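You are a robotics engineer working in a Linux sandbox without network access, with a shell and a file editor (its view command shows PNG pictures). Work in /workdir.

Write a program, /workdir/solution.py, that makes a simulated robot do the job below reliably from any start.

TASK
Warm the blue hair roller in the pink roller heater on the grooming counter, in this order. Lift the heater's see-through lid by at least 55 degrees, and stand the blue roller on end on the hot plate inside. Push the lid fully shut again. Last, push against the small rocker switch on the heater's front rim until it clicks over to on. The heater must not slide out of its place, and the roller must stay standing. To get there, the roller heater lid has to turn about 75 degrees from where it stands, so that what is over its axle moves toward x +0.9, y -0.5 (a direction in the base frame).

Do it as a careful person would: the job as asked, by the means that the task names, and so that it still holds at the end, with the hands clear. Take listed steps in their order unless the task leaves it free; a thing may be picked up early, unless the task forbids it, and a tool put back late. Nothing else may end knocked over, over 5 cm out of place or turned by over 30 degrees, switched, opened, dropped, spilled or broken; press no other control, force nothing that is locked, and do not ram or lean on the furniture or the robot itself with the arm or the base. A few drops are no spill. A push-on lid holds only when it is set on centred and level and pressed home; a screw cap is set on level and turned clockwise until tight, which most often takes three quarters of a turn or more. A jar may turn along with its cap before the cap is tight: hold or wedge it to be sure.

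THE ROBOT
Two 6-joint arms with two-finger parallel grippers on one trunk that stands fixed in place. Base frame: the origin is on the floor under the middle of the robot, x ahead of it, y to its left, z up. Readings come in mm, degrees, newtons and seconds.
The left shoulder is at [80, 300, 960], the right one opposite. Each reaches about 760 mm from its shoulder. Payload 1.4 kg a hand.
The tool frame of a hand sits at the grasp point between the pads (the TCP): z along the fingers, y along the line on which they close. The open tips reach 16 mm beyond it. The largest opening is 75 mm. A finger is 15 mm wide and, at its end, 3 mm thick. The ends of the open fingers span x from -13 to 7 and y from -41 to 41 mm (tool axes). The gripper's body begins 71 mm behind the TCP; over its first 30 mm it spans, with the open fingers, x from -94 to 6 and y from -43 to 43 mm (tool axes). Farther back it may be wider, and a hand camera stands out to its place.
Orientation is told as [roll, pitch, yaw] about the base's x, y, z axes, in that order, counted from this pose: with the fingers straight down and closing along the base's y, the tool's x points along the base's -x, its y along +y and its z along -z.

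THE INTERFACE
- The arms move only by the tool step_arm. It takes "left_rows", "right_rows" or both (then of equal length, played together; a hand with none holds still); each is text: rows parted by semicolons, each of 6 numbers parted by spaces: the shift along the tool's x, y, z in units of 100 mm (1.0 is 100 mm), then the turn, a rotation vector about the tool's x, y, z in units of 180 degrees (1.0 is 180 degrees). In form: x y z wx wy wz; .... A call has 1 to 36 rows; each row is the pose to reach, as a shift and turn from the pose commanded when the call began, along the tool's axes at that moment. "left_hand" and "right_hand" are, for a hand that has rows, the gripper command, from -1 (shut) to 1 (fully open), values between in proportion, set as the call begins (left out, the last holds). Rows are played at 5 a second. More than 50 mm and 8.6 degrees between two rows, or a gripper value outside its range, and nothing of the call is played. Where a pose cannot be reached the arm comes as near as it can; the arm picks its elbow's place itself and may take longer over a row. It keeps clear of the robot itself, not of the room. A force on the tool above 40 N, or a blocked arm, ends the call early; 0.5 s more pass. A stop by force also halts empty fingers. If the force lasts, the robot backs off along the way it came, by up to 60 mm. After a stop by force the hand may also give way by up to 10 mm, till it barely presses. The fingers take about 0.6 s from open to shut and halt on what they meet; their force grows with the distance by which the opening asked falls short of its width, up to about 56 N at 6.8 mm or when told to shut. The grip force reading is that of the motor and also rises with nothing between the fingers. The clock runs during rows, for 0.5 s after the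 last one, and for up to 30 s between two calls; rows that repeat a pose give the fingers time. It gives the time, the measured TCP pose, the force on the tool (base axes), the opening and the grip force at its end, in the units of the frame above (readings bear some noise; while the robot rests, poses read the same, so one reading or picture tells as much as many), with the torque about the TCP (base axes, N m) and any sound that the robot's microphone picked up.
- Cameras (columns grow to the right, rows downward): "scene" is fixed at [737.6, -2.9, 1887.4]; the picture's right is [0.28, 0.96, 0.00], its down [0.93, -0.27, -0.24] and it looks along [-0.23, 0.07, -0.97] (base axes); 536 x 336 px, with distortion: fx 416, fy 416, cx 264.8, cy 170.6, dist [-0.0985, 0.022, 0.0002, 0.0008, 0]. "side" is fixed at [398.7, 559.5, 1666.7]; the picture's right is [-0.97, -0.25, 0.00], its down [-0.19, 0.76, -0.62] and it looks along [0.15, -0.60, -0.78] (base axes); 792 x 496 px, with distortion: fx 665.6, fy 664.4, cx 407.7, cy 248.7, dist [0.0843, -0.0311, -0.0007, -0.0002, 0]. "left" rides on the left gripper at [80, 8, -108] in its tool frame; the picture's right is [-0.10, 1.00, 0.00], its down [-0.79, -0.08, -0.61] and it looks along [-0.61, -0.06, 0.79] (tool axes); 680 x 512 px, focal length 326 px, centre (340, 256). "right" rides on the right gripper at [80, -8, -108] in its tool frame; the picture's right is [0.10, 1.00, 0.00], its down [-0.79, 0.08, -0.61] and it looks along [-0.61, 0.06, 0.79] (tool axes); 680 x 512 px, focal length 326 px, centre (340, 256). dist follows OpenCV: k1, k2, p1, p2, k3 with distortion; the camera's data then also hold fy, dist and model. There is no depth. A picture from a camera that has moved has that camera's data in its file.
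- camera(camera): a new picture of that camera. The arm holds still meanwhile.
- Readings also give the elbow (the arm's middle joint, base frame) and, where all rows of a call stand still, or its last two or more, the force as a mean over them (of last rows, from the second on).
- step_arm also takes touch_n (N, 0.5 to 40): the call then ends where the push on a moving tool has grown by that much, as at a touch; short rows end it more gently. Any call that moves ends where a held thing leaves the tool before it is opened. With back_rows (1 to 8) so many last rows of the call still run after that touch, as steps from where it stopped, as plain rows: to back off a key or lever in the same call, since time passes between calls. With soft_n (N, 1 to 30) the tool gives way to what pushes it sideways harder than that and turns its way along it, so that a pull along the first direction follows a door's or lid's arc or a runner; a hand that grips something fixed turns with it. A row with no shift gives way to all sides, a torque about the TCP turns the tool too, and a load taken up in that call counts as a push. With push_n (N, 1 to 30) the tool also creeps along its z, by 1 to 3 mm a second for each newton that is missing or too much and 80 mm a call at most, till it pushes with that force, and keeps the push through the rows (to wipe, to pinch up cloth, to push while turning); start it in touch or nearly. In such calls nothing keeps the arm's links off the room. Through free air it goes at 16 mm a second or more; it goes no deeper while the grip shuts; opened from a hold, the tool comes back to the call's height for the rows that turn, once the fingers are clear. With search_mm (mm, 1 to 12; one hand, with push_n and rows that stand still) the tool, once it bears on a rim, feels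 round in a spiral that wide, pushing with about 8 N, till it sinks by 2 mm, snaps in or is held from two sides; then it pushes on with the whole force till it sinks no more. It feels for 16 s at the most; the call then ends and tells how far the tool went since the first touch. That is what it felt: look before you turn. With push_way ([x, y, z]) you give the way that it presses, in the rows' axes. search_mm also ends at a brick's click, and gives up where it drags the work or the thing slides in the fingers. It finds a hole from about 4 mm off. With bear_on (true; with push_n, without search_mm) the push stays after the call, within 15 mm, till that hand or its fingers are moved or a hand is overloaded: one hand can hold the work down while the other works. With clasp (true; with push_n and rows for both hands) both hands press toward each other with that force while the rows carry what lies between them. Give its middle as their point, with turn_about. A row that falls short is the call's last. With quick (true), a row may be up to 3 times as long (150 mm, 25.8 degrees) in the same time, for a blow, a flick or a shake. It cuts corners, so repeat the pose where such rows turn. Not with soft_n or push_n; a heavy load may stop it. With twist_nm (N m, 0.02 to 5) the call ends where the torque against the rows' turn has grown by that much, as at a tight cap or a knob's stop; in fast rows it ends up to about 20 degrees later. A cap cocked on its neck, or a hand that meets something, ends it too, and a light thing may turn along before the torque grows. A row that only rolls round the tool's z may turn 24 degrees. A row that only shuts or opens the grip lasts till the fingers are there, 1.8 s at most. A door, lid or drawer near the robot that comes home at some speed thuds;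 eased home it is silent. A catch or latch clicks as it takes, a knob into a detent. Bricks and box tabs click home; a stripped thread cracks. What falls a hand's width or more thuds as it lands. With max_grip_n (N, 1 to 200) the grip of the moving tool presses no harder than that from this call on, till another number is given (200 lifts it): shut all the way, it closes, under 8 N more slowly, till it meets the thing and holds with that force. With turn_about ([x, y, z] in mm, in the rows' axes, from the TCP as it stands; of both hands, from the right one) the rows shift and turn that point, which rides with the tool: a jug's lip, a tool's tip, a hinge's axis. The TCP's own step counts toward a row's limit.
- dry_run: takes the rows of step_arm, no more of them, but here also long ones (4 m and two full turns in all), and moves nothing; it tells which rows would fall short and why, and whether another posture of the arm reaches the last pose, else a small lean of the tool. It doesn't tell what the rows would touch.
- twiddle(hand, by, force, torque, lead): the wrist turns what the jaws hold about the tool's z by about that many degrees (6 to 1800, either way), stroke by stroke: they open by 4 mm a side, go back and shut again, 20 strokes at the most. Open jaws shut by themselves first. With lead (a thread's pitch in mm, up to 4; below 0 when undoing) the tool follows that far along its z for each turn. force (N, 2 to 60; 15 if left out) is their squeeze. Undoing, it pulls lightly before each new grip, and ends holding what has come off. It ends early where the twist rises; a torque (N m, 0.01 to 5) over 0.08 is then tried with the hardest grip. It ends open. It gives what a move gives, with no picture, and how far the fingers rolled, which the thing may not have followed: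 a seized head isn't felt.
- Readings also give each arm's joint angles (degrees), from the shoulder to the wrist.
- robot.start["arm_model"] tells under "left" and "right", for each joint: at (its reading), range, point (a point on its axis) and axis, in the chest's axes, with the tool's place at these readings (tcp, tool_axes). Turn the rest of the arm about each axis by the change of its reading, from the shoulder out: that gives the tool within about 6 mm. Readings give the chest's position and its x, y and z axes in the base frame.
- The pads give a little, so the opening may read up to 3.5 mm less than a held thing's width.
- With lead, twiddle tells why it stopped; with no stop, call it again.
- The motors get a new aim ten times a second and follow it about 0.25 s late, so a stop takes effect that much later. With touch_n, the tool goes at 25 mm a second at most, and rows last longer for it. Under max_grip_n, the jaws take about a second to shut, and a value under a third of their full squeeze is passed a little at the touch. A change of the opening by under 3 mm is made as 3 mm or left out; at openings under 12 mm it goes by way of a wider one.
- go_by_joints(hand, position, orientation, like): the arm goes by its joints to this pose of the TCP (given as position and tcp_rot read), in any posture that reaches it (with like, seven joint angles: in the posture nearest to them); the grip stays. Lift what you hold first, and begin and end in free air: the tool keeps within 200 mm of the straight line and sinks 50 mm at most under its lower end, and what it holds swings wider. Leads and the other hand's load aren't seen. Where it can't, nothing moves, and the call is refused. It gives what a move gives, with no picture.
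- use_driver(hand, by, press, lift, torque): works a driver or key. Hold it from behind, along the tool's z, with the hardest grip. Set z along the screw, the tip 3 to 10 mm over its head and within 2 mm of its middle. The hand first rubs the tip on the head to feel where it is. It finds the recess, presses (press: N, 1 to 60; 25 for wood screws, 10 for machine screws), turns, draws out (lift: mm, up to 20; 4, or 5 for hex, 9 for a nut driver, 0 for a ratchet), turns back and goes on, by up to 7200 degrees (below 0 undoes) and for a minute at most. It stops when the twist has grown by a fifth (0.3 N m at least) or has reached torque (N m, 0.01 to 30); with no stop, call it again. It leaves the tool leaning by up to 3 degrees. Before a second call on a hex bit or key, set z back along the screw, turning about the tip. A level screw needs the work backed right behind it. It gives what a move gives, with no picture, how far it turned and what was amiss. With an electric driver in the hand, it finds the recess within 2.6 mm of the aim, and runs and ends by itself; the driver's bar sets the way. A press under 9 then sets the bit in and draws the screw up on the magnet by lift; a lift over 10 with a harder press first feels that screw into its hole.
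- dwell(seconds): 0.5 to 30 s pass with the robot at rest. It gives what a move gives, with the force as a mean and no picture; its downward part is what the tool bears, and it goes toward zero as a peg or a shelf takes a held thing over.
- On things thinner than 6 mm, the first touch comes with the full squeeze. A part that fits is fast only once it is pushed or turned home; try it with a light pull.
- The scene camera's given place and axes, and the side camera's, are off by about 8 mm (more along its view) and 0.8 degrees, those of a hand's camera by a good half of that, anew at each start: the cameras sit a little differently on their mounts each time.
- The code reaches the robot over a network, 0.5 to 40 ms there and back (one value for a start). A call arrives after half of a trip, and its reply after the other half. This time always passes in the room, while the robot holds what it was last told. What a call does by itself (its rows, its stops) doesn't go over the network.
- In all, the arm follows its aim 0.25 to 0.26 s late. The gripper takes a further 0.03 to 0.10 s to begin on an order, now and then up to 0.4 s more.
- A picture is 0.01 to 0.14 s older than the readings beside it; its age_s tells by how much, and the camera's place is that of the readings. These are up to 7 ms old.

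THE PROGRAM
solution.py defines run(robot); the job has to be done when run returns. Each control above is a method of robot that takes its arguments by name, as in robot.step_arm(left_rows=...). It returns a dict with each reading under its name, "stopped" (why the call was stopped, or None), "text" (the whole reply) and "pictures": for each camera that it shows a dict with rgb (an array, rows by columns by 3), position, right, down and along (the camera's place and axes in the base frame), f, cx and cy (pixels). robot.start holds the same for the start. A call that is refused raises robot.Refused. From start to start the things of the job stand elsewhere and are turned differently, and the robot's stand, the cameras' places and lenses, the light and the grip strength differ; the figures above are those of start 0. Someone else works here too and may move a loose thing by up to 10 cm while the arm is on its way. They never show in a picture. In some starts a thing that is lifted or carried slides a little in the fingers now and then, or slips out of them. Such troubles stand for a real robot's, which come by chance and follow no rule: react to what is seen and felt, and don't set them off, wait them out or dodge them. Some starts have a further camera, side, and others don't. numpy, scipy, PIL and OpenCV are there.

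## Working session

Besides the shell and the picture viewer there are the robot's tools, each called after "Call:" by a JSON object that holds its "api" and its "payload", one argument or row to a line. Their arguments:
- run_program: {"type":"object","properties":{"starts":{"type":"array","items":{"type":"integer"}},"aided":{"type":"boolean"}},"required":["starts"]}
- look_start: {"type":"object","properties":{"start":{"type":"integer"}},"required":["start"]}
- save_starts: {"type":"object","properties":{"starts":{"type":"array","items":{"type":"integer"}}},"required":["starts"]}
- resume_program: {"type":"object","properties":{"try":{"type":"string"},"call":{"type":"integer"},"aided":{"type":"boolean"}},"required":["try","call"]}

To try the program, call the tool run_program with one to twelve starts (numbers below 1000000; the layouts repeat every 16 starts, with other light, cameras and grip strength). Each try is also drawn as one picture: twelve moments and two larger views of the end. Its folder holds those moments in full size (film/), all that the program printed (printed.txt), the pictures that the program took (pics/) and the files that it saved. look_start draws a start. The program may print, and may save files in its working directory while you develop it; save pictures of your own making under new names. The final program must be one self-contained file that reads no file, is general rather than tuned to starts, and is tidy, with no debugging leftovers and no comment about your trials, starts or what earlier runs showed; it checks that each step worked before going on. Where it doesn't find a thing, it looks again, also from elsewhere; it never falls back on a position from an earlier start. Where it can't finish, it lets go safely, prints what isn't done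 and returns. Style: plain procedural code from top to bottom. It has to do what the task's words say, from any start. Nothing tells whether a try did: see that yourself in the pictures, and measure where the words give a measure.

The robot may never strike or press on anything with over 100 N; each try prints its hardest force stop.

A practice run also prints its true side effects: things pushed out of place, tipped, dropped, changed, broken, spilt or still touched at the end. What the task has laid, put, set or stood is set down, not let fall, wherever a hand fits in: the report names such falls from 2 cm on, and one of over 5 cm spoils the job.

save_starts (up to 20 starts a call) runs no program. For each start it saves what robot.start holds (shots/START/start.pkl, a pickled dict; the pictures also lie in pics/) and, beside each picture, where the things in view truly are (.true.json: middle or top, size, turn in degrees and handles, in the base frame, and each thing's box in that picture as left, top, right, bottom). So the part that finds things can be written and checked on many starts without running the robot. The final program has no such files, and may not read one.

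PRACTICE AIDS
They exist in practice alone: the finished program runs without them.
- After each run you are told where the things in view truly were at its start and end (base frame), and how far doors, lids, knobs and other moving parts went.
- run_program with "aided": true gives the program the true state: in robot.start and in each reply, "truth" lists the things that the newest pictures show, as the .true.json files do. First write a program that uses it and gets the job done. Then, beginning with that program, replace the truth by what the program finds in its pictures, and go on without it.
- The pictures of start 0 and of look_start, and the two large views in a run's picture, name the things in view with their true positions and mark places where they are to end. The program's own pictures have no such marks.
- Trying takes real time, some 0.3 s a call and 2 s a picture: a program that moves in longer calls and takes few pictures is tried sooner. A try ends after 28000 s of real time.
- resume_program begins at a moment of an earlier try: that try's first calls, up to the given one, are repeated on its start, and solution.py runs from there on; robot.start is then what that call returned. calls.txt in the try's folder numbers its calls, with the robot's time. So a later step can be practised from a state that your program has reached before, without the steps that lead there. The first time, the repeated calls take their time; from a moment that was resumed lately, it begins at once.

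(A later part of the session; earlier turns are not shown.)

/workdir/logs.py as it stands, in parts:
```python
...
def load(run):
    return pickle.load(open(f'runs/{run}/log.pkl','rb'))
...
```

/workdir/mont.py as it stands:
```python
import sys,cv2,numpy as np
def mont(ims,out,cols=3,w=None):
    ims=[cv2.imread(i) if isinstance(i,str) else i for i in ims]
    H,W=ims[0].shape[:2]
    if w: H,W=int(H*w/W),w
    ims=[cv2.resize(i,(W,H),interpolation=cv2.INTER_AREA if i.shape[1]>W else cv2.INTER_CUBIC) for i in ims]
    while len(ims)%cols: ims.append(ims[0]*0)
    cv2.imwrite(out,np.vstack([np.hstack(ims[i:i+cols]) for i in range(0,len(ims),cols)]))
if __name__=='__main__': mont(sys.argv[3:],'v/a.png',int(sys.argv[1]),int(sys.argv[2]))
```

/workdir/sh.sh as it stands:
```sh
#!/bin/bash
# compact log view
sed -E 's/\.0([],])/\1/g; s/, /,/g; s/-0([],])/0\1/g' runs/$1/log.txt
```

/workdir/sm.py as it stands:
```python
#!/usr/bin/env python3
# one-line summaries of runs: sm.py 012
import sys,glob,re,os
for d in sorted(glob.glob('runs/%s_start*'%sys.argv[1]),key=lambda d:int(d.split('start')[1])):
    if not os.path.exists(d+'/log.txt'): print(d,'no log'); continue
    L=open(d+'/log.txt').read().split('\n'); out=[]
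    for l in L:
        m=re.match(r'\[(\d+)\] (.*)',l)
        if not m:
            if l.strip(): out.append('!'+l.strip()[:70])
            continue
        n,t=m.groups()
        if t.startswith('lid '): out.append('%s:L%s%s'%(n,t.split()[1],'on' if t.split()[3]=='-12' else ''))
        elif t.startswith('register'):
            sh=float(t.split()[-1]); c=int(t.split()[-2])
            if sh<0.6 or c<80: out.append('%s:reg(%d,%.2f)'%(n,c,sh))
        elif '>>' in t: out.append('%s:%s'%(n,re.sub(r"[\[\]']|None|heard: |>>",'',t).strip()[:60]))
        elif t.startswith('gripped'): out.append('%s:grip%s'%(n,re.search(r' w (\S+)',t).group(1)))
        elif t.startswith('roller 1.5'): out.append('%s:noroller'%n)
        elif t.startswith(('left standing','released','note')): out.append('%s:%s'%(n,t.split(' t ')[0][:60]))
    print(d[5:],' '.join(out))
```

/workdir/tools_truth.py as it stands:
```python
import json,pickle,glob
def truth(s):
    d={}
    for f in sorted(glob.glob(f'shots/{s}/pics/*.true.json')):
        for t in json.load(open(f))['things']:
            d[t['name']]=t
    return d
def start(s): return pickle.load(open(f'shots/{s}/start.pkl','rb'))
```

Call:
{"api": "run_program", "payload": {
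  "starts": [18,19,20,22,23,24,25,28]
}}

```text
start 18: the program ran to its end; ended at 167 s after 125 calls; force stops 0; side effects: none; picture: runs/014_start18/film.png
truly, at the start (base frame, mm): roller heater lid middle [733.0, 98.0, 950.0], turned to -0.0 degrees (shut 0.0, open 95.0); blue hair roller middle [691.0, -125.0, 878.0], turned -167.0 degrees; roller heater hot plate top [734.0, 98.0, 889.0], turned -120.0 degrees; roller heater switch middle [619.0, 66.0, 889.0], turned to -12.0 degrees (shut -12.0, open 12.0); comb middle [574.0, -190.0, 852.0], turned -98.0 degrees; orange flannel middle [645.0, -471.0, 853.0], its own corners [[514.0, -384.0, 853.0], [556.0, -598.0, 853.0], [772.0, -556.0, 853.0], [730.0, -342.0, 853.0]], 100% lying open; hair dryer middle [777.0, 440.0, 889.0], turned -90.0 degrees; electric toothbrush middle [744.0, -250.0, 958.0], turned -90.0 degrees; roller heater middle [717.0, 108.0, 882.0], turned -120.0 degrees; grooming counter top drawer middle [690.0, -50.0, 709.0], slid to 0.0 (shut 0.0, open 336.0); pink bath sponge middle [624.0, -670.0, 870.0]
truly, at the end (base frame, mm): roller heater lid middle [733.0, 98.0, 950.0], turned to -0.0 degrees (shut 0.0, open 95.0); blue hair roller middle [687.0, 39.0, 917.0], turned -157.0 degrees; roller heater hot plate top [734.0, 97.0, 889.0], turned -120.0 degrees; roller heater switch middle [617.0, 67.0, 889.0], turned to 12.0 degrees (shut -12.0, open 12.0); comb middle [574.0, -190.0, 852.0], turned -98.0 degrees; orange flannel middle [645.0, -471.0, 853.0], its own corners [[514.0, -384.0, 853.0], [556.0, -598.0, 853.0], [772.0, -556.0, 853.0], [730.0, -342.0, 853.0]], 100% lying open; electric toothbrush middle [744.0, -250.0, 958.0], turned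 -90.0 degrees; hair dryer middle [777.0, 440.0, 889.0], turned -90.0 degrees; roller heater middle [717.0, 107.0, 882.0], turned -120.0 degrees
truly, parts that move: roller heater lid turns from 0 (shut) to 95 (open) degrees: -0 at the start, -0 to 74.9 on the way, -0 at the end; roller heater switch turns from -12 (shut) to 12 (open) degrees: -12 at the start, -12 to 12 on the way, 12 at the end; grooming counter top drawer slides from 0 (shut) to 336 (open) mm: 0 at the start, 0 to 0 on the way, 0 at the end; counter power point second switch turns from -12 (shut) to 12 (open) degrees: 12 at the start, 12 to 12 on the way, 12 at the end; counter power point third switch turns from -12 (shut) to 12 (open) degrees: 12 at the start, 12 to 12 on the way, 12 at the end; counter power point fourth switch turns from -12 (shut) to 12 (open) degrees: -12 at the start, -12 to -12 on the way, -12 at the end; hand soap pump head slides from 0 (shut) to 16 (open) mm: -0 at the start, -0 to -0 on the way, -0 at the end; hair dryer switch slides from 0 (shut) to 20 (open) mm: 0 at the start, 0 to 0 on the way, 0 at the end

start 19: the program ran to its end; ended at 161 s after 120 calls; force stops 0; side effects: none; picture: runs/014_start19/film.png
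truly, at the start (base frame, mm): roller heater lid middle [683.0, 98.0, 950.0], turned to -0.0 degrees (shut 0.0, open 95.0); blue hair roller middle [620.0, -189.0, 878.0], turned -149.0 degrees; roller heater hot plate top [684.0, 98.0, 889.0], turned -120.0 degrees; roller heater switch middle [569.0, 66.0, 889.0], turned to -12.0 degrees (shut -12.0, open 12.0); comb middle [524.0, -190.0, 852.0], turned -98.0 degrees; orange flannel middle [595.0, -471.0, 853.0], its own corners [[464.0, -384.0, 853.0], [506.0, -598.0, 853.0], [722.0, -556.0, 853.0], [680.0, -342.0, 853.0]], 100% lying open; electric toothbrush middle [694.0, -250.0, 958.0], turned -90.0 degrees; hair dryer middle [727.0, 440.0, 889.0], turned -90.0 degrees; roller heater middle [667.0, 108.0, 882.0], turned -120.0 degrees; grooming counter top drawer middle [640.0, -50.0, 709.0], slid to 0.0 (shut 0.0, open 336.0); pink bath sponge middle [574.0, -670.0, 870.0]
truly, at the end (base frame, mm): roller heater lid middle [683.0, 98.0, 950.0], turned to -0.0 degrees (shut 0.0, open 95.0); blue hair roller middle [650.0, 65.0, 917.0], turned -127.0 degrees; roller heater hot plate top [684.0, 97.0, 889.0], turned -120.0 degrees; roller heater switch middle [568.0, 67.0, 889.0], turned to 12.0 degrees (shut -12.0, open 12.0); comb middle [524.0, -190.0, 852.0], turned -98.0 degrees; orange flannel middle [595.0, -471.0, 853.0], its own corners [[464.0, -384.0, 853.0], [506.0, -598.0, 853.0], [722.0, -556.0, 853.0], [680.0, -342.0, 853.0]], 100% lying open; electric toothbrush middle [694.0, -250.0, 958.0], turned -90.0 degrees; hair dryer middle [727.0, 440.0, 889.0], turned -90.0 degrees; roller heater middle [667.0, 107.0, 882.0], turned -120.0 degrees; pink bath sponge middle [574.0, -670.0, 870.0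]
truly, parts that move: roller heater lid turns from 0 (shut) to 95 (open) degrees: -0 at the start, -0 to 74.5 on the way, -0 at the end; roller heater switch turns from -12 (shut) to 12 (open) degrees: -12 at the start, -12 to 12 on the way, 12 at the end; grooming counter top drawer slides from 0 (shut) to 336 (open) mm: 0 at the start, 0 to 0 on the way, 0 at the end; hair dryer switch slides from 0 (shut) to 20 (open) mm: 0 at the start, 0 to 0 on the way, 0 at the end; counter power point fourth switch turns from -12 (shut) to 12 (open) degrees: -12 at the start, -12 to -12 on the way, -12 at the end; hand soap pump head slides from 0 (shut) to 16 (open) mm: -0 at the start, -0 to -0 on the way, -0 at the end; grooming counter second drawer slides from 0 (shut) to 336 (open) mm: 0 at the start, 0 to 0 on the way, 0 at the end; counter power point third switch turns from -12 (shut) to 12 (open) degrees: 12 at the start, 12 to 12 on the way, 12 at the end

start 20: the program ran to its end; ended at 165 s after 126 calls; force stops 0; side effects: none; picture: runs/014_start20/film.png
truly, at the start (base frame, mm): roller heater lid middle [683.0, 98.0, 950.0], turned to -0.0 degrees (shut 0.0, open 95.0); blue hair roller middle [632.0, -143.0, 878.0], turned 15.0 degrees; roller heater hot plate top [684.0, 98.0, 889.0], turned -120.0 degrees; roller heater switch middle [569.0, 66.0, 889.0], turned to -12.0 degrees (shut -12.0, open 12.0); comb middle [524.0, -190.0, 852.0], turned -98.0 degrees; orange flannel middle [595.0, -471.0, 853.0], its own corners [[464.0, -384.0, 853.0], [506.0, -598.0, 853.0], [722.0, -556.0, 853.0], [680.0, -342.0, 853.0]], 100% lying open; electric toothbrush middle [694.0, -250.0, 958.0], turned -90.0 degrees; hair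 dryer middle [727.0, 440.0, 889.0], turned -90.0 degrees; roller heater middle [667.0, 108.0, 882.0], turned -120.0 degrees; grooming counter top drawer middle [640.0, -50.0, 709.0], slid to 0.0 (shut 0.0, open 336.0); pink bath sponge middle [574.0, -670.0, 870.0]
truly, at the end (base frame, mm): roller heater lid middle [683.0, 98.0, 950.0], turned to -0.0 degrees (shut 0.0, open 95.0); blue hair roller middle [642.0, 56.0, 917.0], turned 43.0 degrees; roller heater hot plate top [684.0, 98.0, 889.0], turned -120.0 degrees; roller heater switch middle [568.0, 67.0, 889.0], turned to 12.0 degrees (shut -12.0, open 12.0); comb middle [524.0, -190.0, 852.0], turned -98.0 degrees; orange flannel middle [595.0, -471.0, 853.0], its own corners [[464.0, -384.0, 853.0], [506.0, -598.0, 853.0], [722.0, -556.0, 853.0], [680.0, -342.0, 853.0]], 100% lying open; electric toothbrush middle [694.0, -250.0, 958.0], turned -90.0 degrees; hair dryer middle [727.0, 440.0, 889.0], turned -90.0 degrees; roller heater middle [667.0, 108.0, 882.0], turned -120.0 degrees; pink bath sponge middle [574.0, -670.0, 870.0]
truly, parts that move: roller heater lid turns from 0 (shut) to 95 (open) degrees: -0 at the start, -0 to 74.3 on the way, -0 at the end; roller heater switch turns from -12 (shut) to 12 (open) degrees: -12 at the start, -12 to 12 on the way, 12 at the end; grooming counter top drawer slides from 0 (shut) to 336 (open) mm: 0 at the start, 0 to 0 on the way, 0 at the end; counter power point fourth switch turns from -12 (shut) to 12 (open) degrees: -12 at the start, -12 to -12 on the way, -12 at the end; hand soap pump head slides from 0 (shut) to 16 (open) mm: -0 at the start, -0 to -0 on the way, -0 at the end; hair dryer switch slides from 0 (shut) to 20 (open) mm: 0 at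 the start, 0 to 0 on the way, 0 at the end; counter power point third switch turns from -12 (shut) to 12 (open) degrees: 12 at the start, 12 to 12 on the way, 12 at the end; counter power point second switch turns from -12 (shut) to 12 (open) degrees: 12 at the start, 12 to 12 on the way, 12 at the end

start 22: the program ran to its end; ended at 159 s after 114 calls; force stops 0; side effects: none; picture: runs/014_start22/film.png
truly, at the start (base frame, mm): roller heater lid middle [733.0, 98.0, 950.0], turned to -0.0 degrees (shut 0.0, open 95.0); blue hair roller middle [649.0, -200.0, 878.0], turned 112.0 degrees; roller heater hot plate top [734.0, 98.0, 889.0], turned -120.0 degrees; roller heater switch middle [619.0, 66.0, 889.0], turned to -12.0 degrees (shut -12.0, open 12.0); comb middle [574.0, -190.0, 852.0], turned -98.0 degrees; orange flannel middle [645.0, -471.0, 853.0], its own corners [[514.0, -384.0, 853.0], [556.0, -598.0, 853.0], [772.0, -556.0, 853.0], [730.0, -342.0, 853.0]], 100% lying open; hair dryer middle [777.0, 440.0, 889.0], turned -90.0 degrees; electric toothbrush middle [744.0, -250.0, 958.0], turned -90.0 degrees; roller heater middle [717.0, 108.0, 882.0], turned -120.0 degrees; hair dryer switch middle [774.0, 392.0, 904.0], slid to 0.0 (shut 0.0, open 20.0); grooming counter top drawer middle [690.0, -50.0, 709.0], slid to 0.0 (shut 0.0, open 336.0); pink bath sponge middle [624.0, -670.0, 870.0]
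truly, at the end (base frame, mm): roller heater lid middle [733.0, 98.0, 950.0], turned to -0.0 degrees (shut 0.0, open 95.0); blue hair roller middle [682.0, 41.0, 917.0], turned 134.0 degrees; roller heater hot plate top [734.0, 98.0, 889.0], turned -120.0 degrees; roller heater switch middle [618.0, 67.0, 889.0], turned to 12.0 degrees (shut -12.0, open 12.0); comb middle [574.0, -190.0, 852.0], turned -98.0 degrees; orange flannel middle [645.0, -471.0, 853.0], its own corners [[514.0, -384.0, 853.0], [556.0, -598.0, 853.0], [772.0, -556.0, 853.0], [730.0, -342.0, 853.0]], 100% lying open; electric toothbrush middle [744.0, -250.0, 958.0], turned -90.0 degrees; hair dryer middle [777.0, 440.0, 889.0], turned -90.0 degrees; roller heater middle [717.0, 107.0, 882.0], turned -120.0 degrees; hair dryer switch middle [774.0, 392.0, 904.0], slid to 0.0 (shut 0.0, open 20.0); pink bath sponge middle [624.0, -670.0, 870.0]
truly, parts that move: roller heater lid turns from 0 (shut) to 95 (open) degrees: -0 at the start, -0 to 74.9 on the way, -0 at the end; roller heater switch turns from -12 (shut) to 12 (open) degrees: -12 at the start, -12 to 12 on the way, 12 at the end; hair dryer switch slides from 0 (shut) to 20 (open) mm: 0 at the start, 0 to 0 on the way, 0 at the end; grooming counter top drawer slides from 0 (shut) to 336 (open) mm: 0 at the start, 0 to 0 on the way, 0 at the end; counter power point second switch turns from -12 (shut) to 12 (open) degrees: 12 at the start, 12 to 12 on the way, 12 at the end; counter power point third switch turns from -12 (shut) to 12 (open) degrees: 12 at the start, 12 to 12 on the way, 12 at the end; counter power point first switch turns from -12 (shut) to 12 (open) degrees: 12 at the start, 12 to 12 on the way, 12 at the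 end; counter power point fourth switch turns from -12 (shut) to 12 (open) degrees: -12 at the start, -12 to -12 on the way, -12 at the end

start 23: the program ran to its end; ended at 161 s after 118 calls; force stops 0; side effects: none; picture: runs/014_start23/film.png
truly, at the start (base frame, mm): roller heater lid middle [733.0, 48.0, 950.0], turned to -0.0 degrees (shut 0.0, open 95.0); blue hair roller middle [645.0, -143.0, 878.0], turned -47.0 degrees; roller heater hot plate top [734.0, 48.0, 889.0], turned -120.0 degrees; roller heater switch middle [619.0, 16.0, 889.0], turned to -12.0 degrees (shut -12.0, open 12.0); comb middle [574.0, -240.0, 852.0], turned -98.0 degrees; orange flannel middle [645.0, -521.0, 853.0], its own corners [[514.0, -434.0, 853.0], [556.0, -648.0, 853.0], [772.0, -606.0, 853.0], [730.0, -392.0, 853.0]], 100% lying open; hair dryer middle [777.0, 390.0, 889.0], turned -90.0 degrees; electric toothbrush middle [744.0, -300.0, 958.0], turned -90.0 degrees; grooming counter top drawer middle [690.0, -100.0, 709.0], slid to 0.0 (shut 0.0, open 336.0); roller heater middle [717.0, 58.0, 882.0], turned -120.0 degrees
truly, at the end (base frame, mm): roller heater lid middle [733.0, 48.0, 950.0], turned to -0.0 degrees (shut 0.0, open 95.0); blue hair roller middle [696.0, -7.0, 917.0], turned -39.0 degrees; roller heater hot plate top [734.0, 48.0, 889.0], turned -120.0 degrees; roller heater switch middle [618.0, 17.0, 889.0], turned to 11.9 degrees (shut -12.0, open 12.0); comb middle [574.0, -240.0, 852.0], turned -98.0 degrees; hair dryer middle [777.0, 390.0, 889.0], turned -90.0 degrees; electric toothbrush middle [744.0, -300.0, 958.0], turned -90.0 degrees; orange flannel middle [645.0, -521.0, 853.0], its own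 corners [[514.0, -434.0, 853.0], [556.0, -648.0, 853.0], [772.0, -606.0, 853.0], [730.0, -392.0, 853.0]], 100% lying open; roller heater middle [717.0, 58.0, 882.0], turned -120.0 degrees
truly, parts that move: roller heater lid turns from 0 (shut) to 95 (open) degrees: -0 at the start, -0 to 75.8 on the way, -0 at the end; roller heater switch turns from -12 (shut) to 12 (open) degrees: -12 at the start, -12 to 11.9 on the way, 11.9 at the end; grooming counter top drawer slides from 0 (shut) to 336 (open) mm: 0 at the start, 0 to 0 on the way, 0 at the end; counter power point second switch turns from -12 (shut) to 12 (open) degrees: 12 at the start, 12 to 12 on the way, 12 at the end; counter power point third switch turns from -12 (shut) to 12 (open) degrees: 12 at the start, 12 to 12 on the way, 12 at the end; counter power point first switch turns from -12 (shut) to 12 (open) degrees: 12 at the start, 12 to 12 on the way, 12 at the end; counter power point fourth switch turns from -12 (shut) to 12 (open) degrees: -12 at the start, -12 to -12 on the way, -12 at the end; hair dryer switch slides from 0 (shut) to 20 (open) mm: 0 at the start, 0 to 0 on the way, 0 at the end

start 24: the program ran to its end; ended at 156 s after 111 calls; force stops 0; side effects: none; picture: runs/014_start24/film.png
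truly, at the start (base frame, mm): roller heater lid middle [683.0, 148.0, 950.0], turned to -0.0 degrees (shut 0.0, open 95.0); blue hair roller middle [643.0, -131.0, 878.0], turned -101.0 degrees; roller heater hot plate top [684.0, 148.0, 889.0], turned -120.0 degrees; roller heater switch middle [569.0, 116.0, 889.0], turned to -12.0 degrees (shut -12.0, open 12.0); comb middle [524.0, -140.0, 852.0], turned -98.0 degrees; orange flannel middle [595.0, -421.0, 853.0], its own corners [[464.0, -334.0, 853.0], [506.0, -548.0, 853.0], [722.0, -506.0, 853.0], [680.0, -292.0, 853.0]], 100% lying open; roller heater middle [667.0, 158.0, 882.0], turned -120.0 degrees; electric toothbrush middle [694.0, -200.0, 958.0], turned -90.0 degrees; hair dryer middle [727.0, 490.0, 889.0], turned -90.0 degrees; hair dryer switch middle [724.0, 442.0, 904.0], slid to 0.0 (shut 0.0, open 20.0); pink bath sponge middle [574.0, -620.0, 870.0]; grooming counter top drawer middle [640.0, 0.0, 709.0], slid to 0.0 (shut 0.0, open 336.0)
truly, at the end (base frame, mm): roller heater lid middle [683.0, 148.0, 950.0], turned to -0.0 degrees (shut 0.0, open 95.0); blue hair roller middle [635.0, 86.0, 917.0], turned -82.0 degrees; roller heater hot plate top [684.0, 148.0, 889.0], turned -120.0 degrees; roller heater switch middle [568.0, 117.0, 889.0], turned to 12.0 degrees (shut -12.0, open 12.0); comb middle [524.0, -140.0, 852.0], turned -98.0 degrees; orange flannel middle [595.0, -421.0, 853.0], its own corners [[464.0, -334.0, 853.0], [506.0, -548.0, 853.0], [722.0, -506.0, 853.0], [680.0, -292.0, 853.0]], 100% lying open; electric toothbrush middle [694.0, -200.0, 958.0], turned -90.0 degrees; roller heater middle [667.0, 157.0, 882.0], turned -120.0 degrees; hair dryer middle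 [727.0, 490.0, 889.0], turned -90.0 degrees; hair dryer switch middle [724.0, 442.0, 904.0], slid to 0.0 (shut 0.0, open 20.0); pink bath sponge middle [574.0, -620.0, 870.0]; hand soap pump head middle [821.0, -450.0, 1004.0], slid to -0.0 (shut 0.0, open 16.0)
truly, parts that move: roller heater lid turns from 0 (shut) to 95 (open) degrees: -0 at the start, -0 to 74.3 on the way, -0 at the end; roller heater switch turns from -12 (shut) to 12 (open) degrees: -12 at the start, -12 to 12 on the way, 12 at the end; hair dryer switch slides from 0 (shut) to 20 (open) mm: 0 at the start, 0 to 0 on the way, 0 at the end; grooming counter top drawer slides from 0 (shut) to 336 (open) mm: 0 at the start, 0 to 0 on the way, 0 at the end; counter power point second switch turns from -12 (shut) to 12 (open) degrees: 12 at the start, 12 to 12 on the way, 12 at the end; counter power point third switch turns from -12 (shut) to 12 (open) degrees: 12 at the start, 12 to 12 on the way, 12 at the end; counter power point first switch turns from -12 (shut) to 12 (open) degrees: 12 at the start, 12 to 12 on the way, 12 at the end; counter power point fourth switch turns from -12 (shut) to 12 (open) degrees: -12 at the start, -12 to -12 on the way, -12 at the end

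start 25: the program ran to its end; ended at 159 s after 116 calls; force stops 0; side effects: none; picture: runs/014_start25/film.png
truly, at the start (base frame, mm): roller heater lid middle [733.0, 98.0, 950.0], turned to -0.0 degrees (shut 0.0, open 95.0); blue hair roller middle [688.0, -195.0, 878.0], turned 92.0 degrees; roller heater hot plate top [734.0, 98.0, 889.0], turned -120.0 degrees; roller heater switch middle [619.0, 66.0, 889.0], turned to -12.0 degrees (shut -12.0, open 12.0); comb middle [574.0, -190.0, 852.0], turned -98.0 degrees; orange flannel middle [645.0, -471.0, 853.0], its own corners [[514.0, -384.0, 853.0], [556.0, -598.0, 853.0], [772.0, -556.0, 853.0], [730.0, -342.0, 853.0]], 100% lying open; electric toothbrush middle [744.0, -250.0, 958.0], turned -90.0 degrees; hair dryer middle [777.0, 440.0, 889.0], turned -90.0 degrees; roller heater middle [717.0, 108.0, 882.0], turned -120.0 degrees; grooming counter top drawer middle [690.0, -50.0, 709.0], slid to 0.0 (shut 0.0, open 336.0); pink bath sponge middle [624.0, -670.0, 870.0]
truly, at the end (base frame, mm): roller heater lid middle [733.0, 98.0, 950.0], turned to -0.0 degrees (shut 0.0, open 95.0); blue hair roller middle [676.0, 45.0, 917.0], turned 99.0 degrees; roller heater hot plate top [734.0, 97.0, 889.0], turned -120.0 degrees; roller heater switch middle [618.0, 67.0, 889.0], turned to 12.0 degrees (shut -12.0, open 12.0); comb middle [574.0, -190.0, 852.0], turned -98.0 degrees; orange flannel middle [645.0, -471.0, 853.0], its own corners [[514.0, -384.0, 853.0], [556.0, -598.0, 853.0], [772.0, -556.0, 853.0], [730.0, -342.0, 853.0]], 100% lying open; electric toothbrush middle [744.0, -250.0, 958.0], turned -90.0 degrees; hair dryer middle [777.0, 440.0, 889.0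], turned -90.0 degrees; roller heater middle [717.0, 107.0, 882.0], turned -120.0 degrees; pink bath sponge middle [624.0, -670.0, 870.0]
truly, parts that move: roller heater lid turns from 0 (shut) to 95 (open) degrees: -0 at the start, -0 to 75.8 on the way, -0 at the end; roller heater switch turns from -12 (shut) to 12 (open) degrees: -12 at the start, -12 to 12 on the way, 12 at the end; grooming counter top drawer slides from 0 (shut) to 336 (open) mm: 0 at the start, 0 to 0 on the way, 0 at the end; counter power point second switch turns from -12 (shut) to 12 (open) degrees: 12 at the start, 12 to 12 on the way, 12 at the end; counter power point third switch turns from -12 (shut) to 12 (open) degrees: 12 at the start, 12 to 12 on the way, 12 at the end; counter power point first switch turns from -12 (shut) to 12 (open) degrees: 12 at the start, 12 to 12 on the way, 12 at the end; counter power point fourth switch turns from -12 (shut) to 12 (open) degrees: -12 at the start, -12 to -12 on the way, -12 at the end; hand soap pump head slides from 0 (shut) to 16 (open) mm: -0 at the start, -0 to -0 on the way, -0 at the end

start 28: the program ran to its end; ended at 159 s after 119 calls; force stops 0; side effects: none; picture: runs/014_start28/film.png
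truly, at the start (base frame, mm): roller heater lid middle [683.0, 98.0, 950.0], turned to -0.0 degrees (shut 0.0, open 95.0); blue hair roller middle [607.0, -135.0, 878.0], turned 14.0 degrees; roller heater hot plate top [684.0, 98.0, 889.0], turned -120.0 degrees; roller heater switch middle [569.0, 66.0, 889.0], turned to -12.0 degrees (shut -12.0, open 12.0); comb middle [524.0, -190.0, 852.0], turned -98.0 degrees; orange flannel middle [595.0, -471.0, 853.0], its own corners [[464.0, -384.0, 853.0], [506.0, -598.0, 853.0], [722.0, -556.0, 853.0], [680.0, -342.0, 853.0]], 100% lying open; electric toothbrush middle [694.0, -250.0, 958.0], turned -90.0 degrees; hair dryer middle [727.0, 440.0, 889.0], turned -90.0 degrees; roller heater middle [667.0, 108.0, 882.0], turned -120.0 degrees; grooming counter top drawer middle [640.0, -50.0, 709.0], slid to 0.0 (shut 0.0, open 336.0); pink bath sponge middle [574.0, -670.0, 870.0]
truly, at the end (base frame, mm): roller heater lid middle [683.0, 98.0, 950.0], turned to -0.0 degrees (shut 0.0, open 95.0); blue hair roller middle [639.0, 47.0, 917.0], turned 27.0 degrees; roller heater hot plate top [684.0, 97.0, 889.0], turned -120.0 degrees; roller heater switch middle [567.0, 67.0, 889.0], turned to 12.0 degrees (shut -12.0, open 12.0); comb middle [524.0, -190.0, 852.0], turned -98.0 degrees; orange flannel middle [595.0, -471.0, 853.0], its own corners [[464.0, -384.0, 853.0], [506.0, -598.0, 853.0], [722.0, -556.0, 853.0], [680.0, -342.0, 853.0]], 100% lying open; electric toothbrush middle [694.0, -250.0, 958.0], turned -90.0 degrees; hair dryer middle [727.0, 440.0, 889.0], turned -90.0 degrees; roller heater middle [667.0, 107.0, 882.0], turned -120.0 degrees; pink bath sponge middle [574.0, -670.0, 870.0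]
truly, parts that move: roller heater lid turns from 0 (shut) to 95 (open) degrees: -0 at the start, -0 to 74.4 on the way, -0 at the end; roller heater switch turns from -12 (shut) to 12 (open) degrees: -12 at the start, -12 to 12 on the way, 12 at the end; grooming counter top drawer slides from 0 (shut) to 336 (open) mm: 0 at the start, 0 to 0 on the way, 0 at the end; counter power point second switch turns from -12 (shut) to 12 (open) degrees: 12 at the start, 12 to 12 on the way, 12 at the end; counter power point third switch turns from -12 (shut) to 12 (open) degrees: 12 at the start, 12 to 12 on the way, 12 at the end; counter power point fourth switch turns from -12 (shut) to 12 (open) degrees: -12 at the start, -12 to -12 on the way, -12 at the end; hair dryer switch slides from 0 (shut) to 20 (open) mm: 0 at the start, 0 to 0 on the way, 0 at the end; hand soap pump head slides from 0 (shut) to 16 (open) mm: -0 at the start, -0 to -0 on the way, -0 at the end
```

```bash
cd /workdir && ./sm.py 014
```

```text
014_start18 4:L0.0 32:L74.0 36:L74.0 49:grip35.0 61:released 64:left standing 67:L74.5 83:L37.0 100:L0.0 102:L0.0 121:click 124:L0.0on
014_start19 4:L0.0 32:L74.5 36:L74.5 50:grip33.0 62:released 65:left standing 68:L75.0 82:L42.0 99:L0.0 101:L0.0 116:click 119:L0.0on
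014_start20 4:L0.0 33:L75.0 37:L75.0 58:grip34.9 69:released 72:left standing 75:L75.0 89:L38.5 98:thud 106:L0.0 108:L0.0 122:click 125:L0.0on
014_start22 4:L0.0 31:L75.5 35:L75.5 49:grip34.5 60:released 63:left standing 66:L75.5 80:L35.5 88:thud 97:L0.0 99:L0.0 110:click 113:L0.0on
014_start23 4:L0.0 32:L75.5 36:L75.5 49:grip33.5 60:released 63:left standing 66:L75.5 80:L34.5 97:L0.0 99:L0.0 114:click 117:L0.0on
014_start24 4:L0.0 30:L74.5 34:L74.5 47:grip33.6 56:released 59:left standing 62:L74.5 76:L39.5 85:thud 93:L0.0 95:L0.0 107:click 110:L0.0on
014_start25 4:L0.0 31:L75.5 35:L75.5 47:grip35.0 58:released 61:reg(109,0.59) 61:left standing 64:L75.5 79:L37.0 88:thud 96:L0.0 98:L0.0 112:click 115:L0.0on
014_start28 4:L0.0 30:L74.5 34:L74.5 47:grip35.3 60:released 63:left standing 66:L74.5 80:L38.5 89:thud 97:L0.0 99:L0.0 115:click 118:L0.0on
```

```bash
cd /workdir && ./sh.sh 014_start24 | sed -n '/L*lid 74.5 rocker 12/,$p' | grep -n "" | sed -n '28,75p' | cut -c1-150
```

```text
28:[53] register right [-0.8,1.4,-1.1] [-0.2,0,0.2] doubt [0.4,0.3,0.2] 136 0.83
29:[53] roller [7.6,-78.8,114] [0,0,1] 0.27
30:[53] held [16.3,0.3,11.2] [-0.9,0,-0.4]
31:[53] carry t 70.2 tcp [6,-81.8,133.5] lag [-0.4,0.2,6.3] F [0.4,1.5,1.4] w 33.6 
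32:[53] place [9,-80,-3,20.5,13.7]
33:[54] lower 1.4 t 72.8 tcp [6.2,-83.2,87.9] lag [-1.6,0.4,-4.2] F [1.6,5.1,0.2] w 33.5 
34:[55] down t 73.8 tcp [6.1,-82.1,87] lag [-0.8,3.1,-0.1] F [4.5,9.6,0.5] w 33.5 
35:[56] released t 75.9 tcp [5.7,-81.7,86.9] lag [-1.2,3.5,-0.2] F [-0.2,-1.4,-1.1] w 52.4 
36:[59] register right [1.1,-0.8,0.2] [0.1,0.1,-0.2] doubt [0.5,0.4,0.4] 122 0.72
37:[59] roller [9.9,-77,67.4] [0,0,1] 0.32
38:[59] left standing t 79.2 tcp [-20.3,-138.6,150.1] lag [1.4,2.5,-6.5] F [2.3,5.2,0.1] w 52.4 
39:[62] register left [-0.6,2.6,0.2] [0,0.2,0.3] doubt [0.4,0.7,0.5] 226 0.87
40:[62] rocker 0.0 0.77
41:[62] lid 74.5 rocker 12 t 85.4 tcp [-155.5,4.2,154.7] lag [-4.9,1.6,-0.5] F [-5.4,-2,-2.2] w 0.0 
42:[64] above tab t 93.2 tcp [57.1,4.4,203.2] lag [-2.8,1.9,5.6] F [-5.3,-1.4,-0.3] w 62.2 
43:[65] draw 74 t 94.7 tcp [56.9,3.9,184.7] lag [-0.7,1.5,11.1] F [-3.6,-0.4,2.1] w 62.2 
44:[66] draw 70 t 95.7 tcp [49.8,3.5,184.2] lag [2.9,1.1,12.2] F [11.3,4,0] w 62.2 
45:[67] draw 66 t 96.6 tcp [39.1,5.7,181.6] lag [2.9,3.3,11.9] F [4.8,0.8,1.1] w 62.2 
46:[68] draw 62 t 97.6 tcp [29.7,4.8,178.7] lag [4,2.4,12.2] F [5.7,1.4,1] w 62.2 
47:[69] draw 58 t 98.5 tcp [19.5,4.9,175] lag [4,2.5,12.4] F [5.9,1.1,0.2] w 62.2 
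48:[70] draw 53 t 99.5 tcp [9,5,170.1] lag [3.4,2.6,12.1] F [5.3,0.8,1.3] w 62.2 
49:[71] draw 49 t 100.4 tcp [-0.2,4.4,165] lag [3.7,2,12.4] F [4,2.1,0.4] w 62.2 
50:[72] draw 45 t 101.3 tcp [-9.9,4.4,156] lag [3.1,2,9.4] F [6.8,0.9,-0.6] w 62.2 
51:[76] register left [1.1,-2.4,0.4] [-0.1,0,-0.4] doubt [0.4,0.7,0.4] 223 0.9
52:[76] rocker 0.0 0.77
53:[76] lid 39.5 rocker 12 t 108.0 tcp [-149.1,-5.3,157.1] lag [-0.2,-2.9,1.7] F [-4.1,-2.8,-1.9] w 0.0 
54:[77] above edge t 112.7 tcp [27.1,-48.1,212.5] lag [-2,1.9,4.6] F [-6.7,-1.2,-1.6] w 0.0 
55:[78] down 40 t 114.4 tcp [27.4,-48.9,192.1] lag [-1.7,1.1,9.2] F [-0.5,1.3,1.8] w 0.0 
56:[79] down 35 t 115.6 tcp [24.7,-48.2,186] lag [5.1,1.8,9.1] F [6,1,2.1] w 0.0 
57:[80] down 30 t 116.8 tcp [14.5,-48,177.8] lag [3.8,1.9,7.8] F [5.7,0.5,0.3] w 0.0 
58:[81] down 25 t 118.0 tcp [3.9,-49,155.8] lag [1.4,0.9,-6.6] F [0.8,0,-0.2] w 0.0 
59:[82] down 20 t 119.2 tcp [-3.1,-49.3,148.5] lag [2,0.5,-5.7] F [6.4,0.2,0] w 0.0 
60:[83] down 15 t 120.9 tcp [-10.4,-50.3,140.4] lag [1.5,-0.4,-4.9] F [5.5,0.2,1] w 0.0 
61:[84] down 10 t 122.7 tcp [-16.8,-51.1,131.5] lag [1.2,-1.3,-4.3] F [4.7,0.4,0] w 0.0 
62:[85]    >> None ['heard: thud']
63:[85] down 5 t 124.4 tcp [-21.1,-50.3,122.8] lag [2.1,-0.4,-3.1] F [5.5,0.8,0.5] w 0.0 
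64:[86] down 0 t 126.2 tcp [-22.7,-49.9,121.9] lag [4.9,-0.1,6.4] F [4.6,0.3,0.3] w 0.0 
65:[87] home t 127.3 tcp [-23.4,-49.8,121.4] lag [6.6,0.6,14.1] F [4.8,1,2.3] w 0.0 
66:[88] home t 128.4 tcp [-23.6,-49.7,120.8] lag [8.8,1.2,21.8] F [2.6,0.5,2] w 0.0 
67:[89] home t 129.6 tcp [-24.7,-49.7,120.2] lag [10,1.7,29.4] F [3.5,0.7,3.2] w 0.0 
68:[90] home t 130.8 tcp [-25.8,-50.7,118.9] lag [11.2,1.3,36.4] F [0.5,-0.1,4.9] w 0.0 
69:[93] register left [0.5,0.3,-0.1] [0,0.3,0.2] doubt [1.1,0.7,0.8] 228 0.99
70:[93] rocker 0.0 0.76
71:[93] lid 0.0 rocker 12 t 134.4 tcp [-149.6,-1.3,151.3] lag [-0.1,-1.5,-3.6] F [-1.8,-1.6,-1.5] w 0.0 
72:[95] register left [-0.5,1.8,-0.7] [-0.1,-0.1,0.2] doubt [0.7,0.3,0.6] 220 0.98
73:[95] rocker 0.0 0.82
74:[95] lid 0.0 rocker 12 t 137.3 tcp [-116.6,-82.6,109.8] lag [-0.1,0.5,7.5] F [-0.3,0.7,1.7] w 0.0 
75:[97] register left [0.5,0.6,-0.4] [0.1,-0.1,-0.1] doubt [0.4,0.2,0.3] 204 0.94
```

View /workdir/runs/014_start24/film.png

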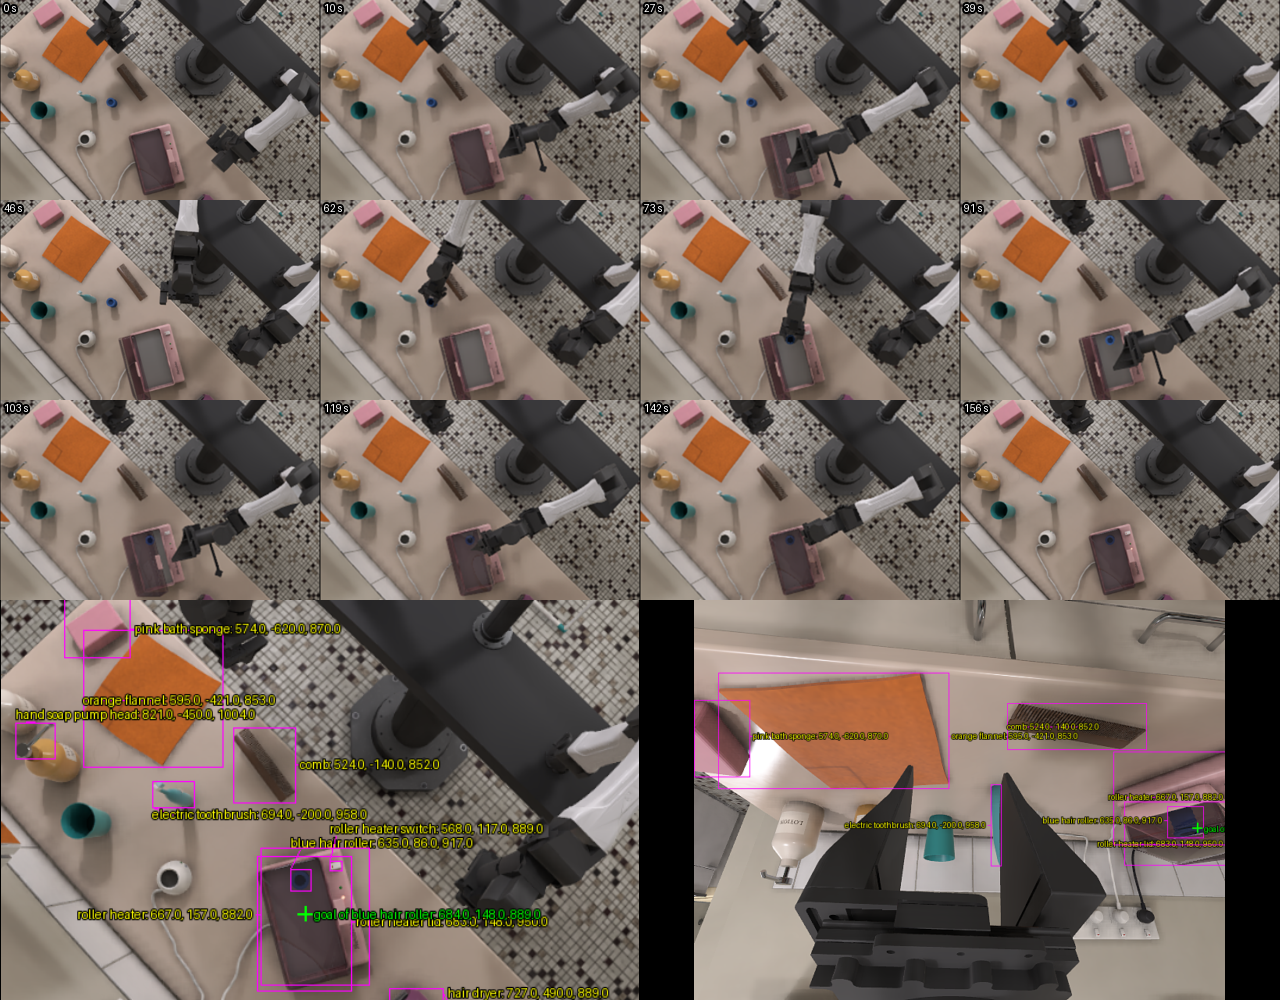

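```bash
cd /workdir && python3 - <<'E'
import json,glob
f=sorted(glob.glob('shots/0/pics/*scene*.true.json'))[0]
d=json.load(open(f))
for t in (d if isinstance(d,list) else d.get('things',d)):
    print(json.dumps(t)[:600])
E
cat logs.py; cat t23.py | head -70
```

```text
{"name": "roller heater lid", "centre": [683.0, 148.0, 950.0], "handles": [[620.0, 184.0, 937.0]], "moves": "turns", "axis": [0.5, 0.87, 0.0], "pivot": [740.0, 116.0, 916.0], "now": -0.0, "shut_open": [0.0, 95.0], "box": [268, 194, 381, 273]}
{"name": "blue hair roller", "centre": [633.0, -43.0, 878.0], "size": [36.0, 36.0, 57.0], "yaw": -76.0, "tilt": 0, "foot_top_z": [850.0, 907.0], "box": [229, 229, 246, 246]}
{"name": "roller heater hot plate", "top": [684.0, 148.0, 889.0], "size": [216.0, 112.0], "yaw": -120.0}
{"name": "roller heater switch", "centre": [569.0, 116.0, 889.0], "handles": [[570.0, 116.0, 892.0]], "moves": "turns", "axis": [-0.5, -0.87, 0.0], "pivot": [568.0, 116.0, 885.0], "now": -12.0, "shut_open": [-12.0, 12.0], "box": [290, 188, 297, 198]}
{"name": "comb", "centre": [524.0, -140.0, 852.0], "size": [175.0, 40.0, 4.0], "yaw": -98.0, "tilt": 0, "foot_top_z": [850.0, 854.0], "box": [153, 194, 225, 220]}
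{"name": "orange flannel", "centre": [595.0, -421.0, 853.0], "corners": [[722.0, -506.0, 853.0], [680.0, -292.0, 853.0], [464.0, -334.0, 853.0], [506.0, -548.0, 853.0]], "top_z": 854.0, "own_corners": [[464.0, -334.0, 853.0], [506.0, -548.0, 853.0], [722.0, -506.0, 853.0], [680.0, -292.0, 853.0]], "lies_open": 1.0, "box": [30, 213, 145, 330]}
{"name": "roller heater", "centre": [667.0, 158.0, 882.0], "size": [240.0, 170.0, 65.0], "yaw": -120.0, "tilt": 0, "foot_top_z": [850.0, 915.0], "box": [266, 184, 377, 275]}
{"name": "electric toothbrush", "centre": [694.0, -200.0, 958.0], "size": [29.0, 29.0, 217.0], "yaw": -90.0, "tilt": 0, "foot_top_z": [850.0, 1067.0], "box": [155, 275, 187, 289]}
{"name": "hair dryer", "centre": [727.0, 490.0, 889.0], "size": [190.0, 204.0, 81.0], "yaw": -90.0, "tilt": 0, "foot_top_z": [848.0, 930.0], "handles": [[774.0, 436.0, 874.0]], "box": [408, 166, 492, 260]}
{"name": "pink bath sponge", "centre": [574.0, -620.0, 870.0], "corners": [[633.0, -594.0, 878.0], [528.0, -576.0, 875.0], [515.0, -646.0, 878.0], [620.0, -664.0, 875.0]], "top_z": 890.0, "box": [-14, 255, 23, 305]}
{"name": "grooming counter top drawer", "centre": [640.0, 0.0, 709.0], "handles": [[446.0, 0.0, 735.0]], "moves": "slides", "axis": [-1.0, 0.0, 0.0], "now": 0.0, "shut_open": [0.0, 336.0]}
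import pickle,numpy as np,cv2,glob
import lib
from mont import mont
def load(run):
    return pickle.load(open(f'runs/{run}/log.pkl','rb'))
def pics(run):
    """(index, camera, picture, job, truth) for each camera call"""
    T={}
    for i,(name,kw,rep,job) in enumerate(load(run)):
        for t in rep.get('truth') or []: T[t['name']]=t
        if name=='camera': yield i,kw['camera'],rep['pictures'][kw['camera']],job,dict(T)
def bgr(p,gain=1.3): return np.clip(p['rgb'][...,::-1].astype(float)*gain,0,255).astype(np.uint8).copy()
def draw(p,cam,pts,cols=None,im=None,scale=1):
    if im is None:
        im=bgr(p)
        if scale!=1: im=cv2.resize(im,None,fx=scale,fy=scale,interpolation=cv2.INTER_CUBIC)
    for k,q in enumerate(lib.project(p,cam,pts)):
        c=(0,255,0) if cols is None else [(0,255,0),(255,255,0),(0,255,255),(0,0,255)][int(cols[k])]
        if abs(q).max()<5000: cv2.circle(im,tuple(np.round(((q+.5)*scale-.5)*8).astype(int)),8,c,-1,cv2.LINE_AA,3)
    return im
from lib import *
import lib
from tools_truth import *
lib.trace=lambda *a:None
class R:
    def camera(s,camera): return {'pictures':s.start['pictures']}
s=5
r=R(); r.start=start(s); job=begin(r); h=job['hands']['right']; job['heater']=pose((1400,600,850)); job['lid']=74
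print([ (k,np.round(v,0).tolist()) for k,v in r.start['arm_model']['right'].items() if k=='range'])
def axes(u,w,psi):
    z=np.cos(psi)*w-np.sin(psi)*u; y=np.cross(u,w); return np.column_stack([np.cross(y,z),y,z])
for d in (470,510,550,590,630,670):
    row=[]
    for yaw in range(0,180,15):
        m=np.array([60+d-1400,-900,17.7]); a=turn('z',yaw)[:,0]; best=-99
        for sg in(1,-1):
          for psi in range(-45,46,5):
            for tau in range(-30,31,5):
                u=sg*a; w=Rotation.from_rotvec(u*np.radians(tau)).apply(-UP)
                g=tool_pose(m+10*u,axes(u,w,np.radians(psi)),(0,0,9))
                if psi>best and slack(job,h,g)>8 and clearance(job,h,g,50)>-1: best=psi
        row.append(best)
    print(d,row)
job['heater']=pose((717,58,850),turn('z',-30))
for psi in (0,5,10,15,20,25,30):
    A=aim(0,psi); print(psi,[round(best_placing(job,h,apply(np.linalg.inv(tool_pose(rise*UP,A,(0,0,9))),np.zeros(3)),A.T@UP,(0,-5,5,10,-10))[1],1) for rise in(10,18)],np.round(DEV['plan']))
```

```bash
cd /workdir && for d in runs/012_* runs/013_* runs/014_*; do echo "${d#runs/} $(./sh.sh ${d#runs/} | grep ' held ' | cut -d' ' -f3- | tr '\n' '|')"; done; ./sh.sh 014_start20 | sed -n '/\[37\] lid/,/gripped/p' | grep -v "grip 2\|grip 3\|grip 4" | cut -c1-130
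```

```text
012_start3 [12.7,-0.4,9.8] [-0.9,0,-0.5]|[13.5,0,9] [-0.9,0,-0.5]|[13.3,0,8.5] [-0.9,0,-0.5]|
012_start4 [4.7,-0.1,6.6] [-0.8,0,-0.6]|[5.2,-0.1,6.3] [-0.8,0,-0.5]|[5.3,0.4,6.1] [-0.8,0,-0.5]|
012_start6 [15.3,-0.5,11.2] [-0.9,0,-0.5]|[16,-0.6,10.5] [-0.9,0,-0.5]|[15.8,-0.1,10.4] [-0.9,0,-0.5]|
012_start7 [13.7,-0.2,10.4] [-0.9,0,-0.5]|[14,0.2,11.4] [-0.9,0,-0.5]|[13.9,0.3,11.1] [-0.9,0,-0.5]|
012_start8 [18.6,-0.2,9.7] [-0.9,0,-0.5]|[18.6,0,10.6] [-0.9,0,-0.4]|[18.4,0.5,10.6] [-0.9,0,-0.5]|
012_start9 [7.3,0,12] [-0.8,0,-0.5]|[7.3,-0.2,12.7] [-0.9,0,-0.5]|[7.2,-0.3,13] [-0.9,0,-0.5]|
013_start10 [10.6,-0.2,10.3] [-0.9,0,-0.5]|[11.2,-0.4,10.3] [-0.9,0,-0.5]|[11,0.1,10.2] [-0.9,0,-0.5]|
013_start11 [12.6,-0.1,9.5] [-0.9,0,-0.5]|[12.8,0.2,9.7] [-0.9,0,-0.5]|[12.8,0.2,9.5] [-0.9,0,-0.5]|
013_start12 [10.4,0,9.6] [-0.9,0,-0.5]|[10.8,0.3,9.1] [-0.9,0,-0.5]|[11,0.4,8.3] [-0.8,0,-0.5]|
013_start13 [17.9,-0.4,11.7] [-0.9,0,-0.5]|[17.7,0.3,12.1] [-0.9,0,-0.5]|[17.7,0.4,11.7] [-0.9,0,-0.5]|
013_start14 [14.6,0.2,11.7] [-0.9,0,-0.5]|[15.2,-0.4,10.9] [-0.9,0,-0.5]|[15.4,-0.2,10.7] [-0.9,0,-0.5]|
013_start15 [17.9,0,11.4] [-0.9,0,-0.4]|[18.4,-0.2,10.9] [-0.9,0,-0.4]|[18.3,0.4,10.8] [-0.9,0,-0.4]|
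013_start16 [15.1,0.3,10.9] [-0.9,0,-0.5]|[15.2,0.4,11.4] [-0.9,0,-0.5]|[15.2,0.5,11.4] [-0.9,0,-0.5]|
013_start17 [3.5,0.1,7.5] [-0.8,0,-0.6]|[4.2,-0.1,7.1] [-0.8,0,-0.5]|[4,0.5,7] [-0.8,0,-0.5]|
014_start18 [14.9,-0.1,11.4] [-0.9,0,-0.5]|[15.2,0.2,11.4] [-0.9,0,-0.4]|[15.2,0.2,11.5] [-0.9,0,-0.4]|
014_start19 [12.9,-0.2,9.4] [-0.9,0,-0.5]|[13.4,-0.5,8.9] [-0.9,0,-0.5]|[13.2,0,8.7] [-0.9,0,-0.5]|
014_start20 [13,0.4,9.5] [-0.9,0,-0.5]|[13.2,0.3,9.5] [-0.9,0,-0.5]|[13.2,0,9.7] [-0.9,0,-0.5]|
014_start22 [17,-0.8,11.1] [-0.9,0,-0.5]|[17.4,-0.7,10.7] [-0.9,0,-0.5]|[17.2,-0.3,10.8] [-0.9,0,-0.5]|
014_start23 [14.2,0,12.2] [-0.9,0,-0.5]|[14.6,-0.2,12.1] [-0.9,0,-0.5]|[14.6,-0.1,12] [-0.9,0,-0.5]|
014_start24 [15.9,0.3,11.5] [-0.9,0,-0.5]|[16.5,0.1,10.9] [-0.9,0,-0.5]|[16.3,0.3,11.2] [-0.9,0,-0.4]|
014_start25 [17.1,0.2,11.2] [-0.9,0,-0.5]|[20.3,0.1,8] [-0.8,0,-0.5]|[20.2,0,8.2] [-0.9,0,-0.5]|
014_start28 [12.5,0,9.3] [-0.8,0,-0.5]|[13,0,9.6] [-0.9,0,-0.5]|[12.8,0.3,9.2] [-0.9,0,-0.5]|
[37] lid 75.0 rocker 12 t 45.7 tcp [-141.1,-203.7,143.1] lag [-1.8,-3.2,0.4] F [-1.7,-5.5,-1.7] w 75.0 
[38] blue scene [620.8,-135,878] 33.13
[40] roller [103.4,-234.4,27.2] [0,0,1] 0.36
[43] roller [58.9,-186.4,28.6] [0,0,1] 0.56
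[43] approach t 52.6 tcp [62.7,-277.4,64.8] lag [1.2,2.1,7.4] F [-0.2,0.7,2.2] w 75.0 
[46] blue scene [608.5,-73.4,878] 31.84
[48] roller [58.7,-186,27.4] [0,0,1] 0.39
[51] roller [55.9,-185.3,28.9] [0,0,1] 0.51
[51] approach t 62.4 tcp [22.7,-232.3,66.3] lag [0.9,1.1,6.1] F [-0.1,1,1.9] w 75.0 
[54] roller [55.2,-185.8,28.7] [0,0,1] 0.74
[54] approach t 64.9 tcp [37.7,-207.9,48.8] lag [-1.4,-1.2,3.2] F [-3.7,-6.1,0.7] w 75.0 
[57] roller [54.8,-186.7,29.1] [0,0,1] 0.88
[57] approach t 67.2 tcp [51.7,-190.4,43.1] lag [-2.1,-2.3,4] F [-3.2,-3.4,0.2] w 75.0 
[58] gripped t 71.5 tcp [53.1,-188.7,45] lag [-0.8,-0.6,5.9] F [-2.5,-2.6,0.2] w 34.9 
```

Call:
{"api": "save_starts", "payload": {
  "starts": [100,101,102,103,104,105,106,107,108,109,110,111,112,113,114,115,116,117,118,119]
}}

```text
shots/100: start.pkl, pics/000_scene.true.json, pics/000_right.true.json, pics/000_left.true.json, pics/000_side.true.json
shots/101: start.pkl, pics/000_scene.true.json, pics/000_right.true.json, pics/000_left.true.json, pics/000_side.true.json
shots/102: start.pkl, pics/000_scene.true.json, pics/000_right.true.json, pics/000_left.true.json, pics/000_side.true.json
shots/103: start.pkl, pics/000_scene.true.json, pics/000_right.true.json, pics/000_left.true.json, pics/000_side.true.json
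shots/104: start.pkl, pics/000_scene.true.json, pics/000_right.true.json, pics/000_left.true.json, pics/000_side.true.json
shots/105: start.pkl, pics/000_scene.true.json, pics/000_right.true.json, pics/000_left.true.json, pics/000_side.true.json
shots/106: start.pkl, pics/000_scene.true.json, pics/000_right.true.json, pics/000_left.true.json, pics/000_side.true.json
shots/107: start.pkl, pics/000_scene.true.json, pics/000_right.true.json, pics/000_left.true.json, pics/000_side.true.json
shots/108: start.pkl, pics/000_scene.true.json, pics/000_right.true.json, pics/000_left.true.json, pics/000_side.true.json
shots/109: start.pkl, pics/000_scene.true.json, pics/000_right.true.json, pics/000_left.true.json, pics/000_side.true.json
shots/110: start.pkl, pics/000_scene.true.json, pics/000_right.true.json, pics/000_left.true.json, pics/000_side.true.json
shots/111: start.pkl, pics/000_scene.true.json, pics/000_right.true.json, pics/000_left.true.json, pics/000_side.true.json
shots/112: start.pkl, pics/000_scene.true.json, pics/000_right.true.json, pics/000_left.true.json, pics/000_side.true.json
shots/113: start.pkl, pics/000_scene.true.json, pics/000_right.true.json, pics/000_left.true.json, pics/000_side.true.json
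shots/114: start.pkl, pics/000_scene.true.json, pics/000_right.true.json, pics/000_left.true.json, pics/000_side.true.json
shots/115: start.pkl, pics/000_scene.true.json, pics/000_right.true.json, pics/000_left.true.json, pics/000_side.true.json
shots/116: start.pkl, pics/000_scene.true.json, pics/000_right.true.json, pics/000_left.true.json, pics/000_side.true.json
shots/117: start.pkl, pics/000_scene.true.json, pics/000_right.true.json, pics/000_left.true.json, pics/000_side.true.json
shots/118: start.pkl, pics/000_scene.true.json, pics/000_right.true.json, pics/000_left.true.json, pics/000_side.true.json
shots/119: start.pkl, pics/000_scene.true.json, pics/000_right.true.json, pics/000_left.true.json, pics/000_side.true.json
```

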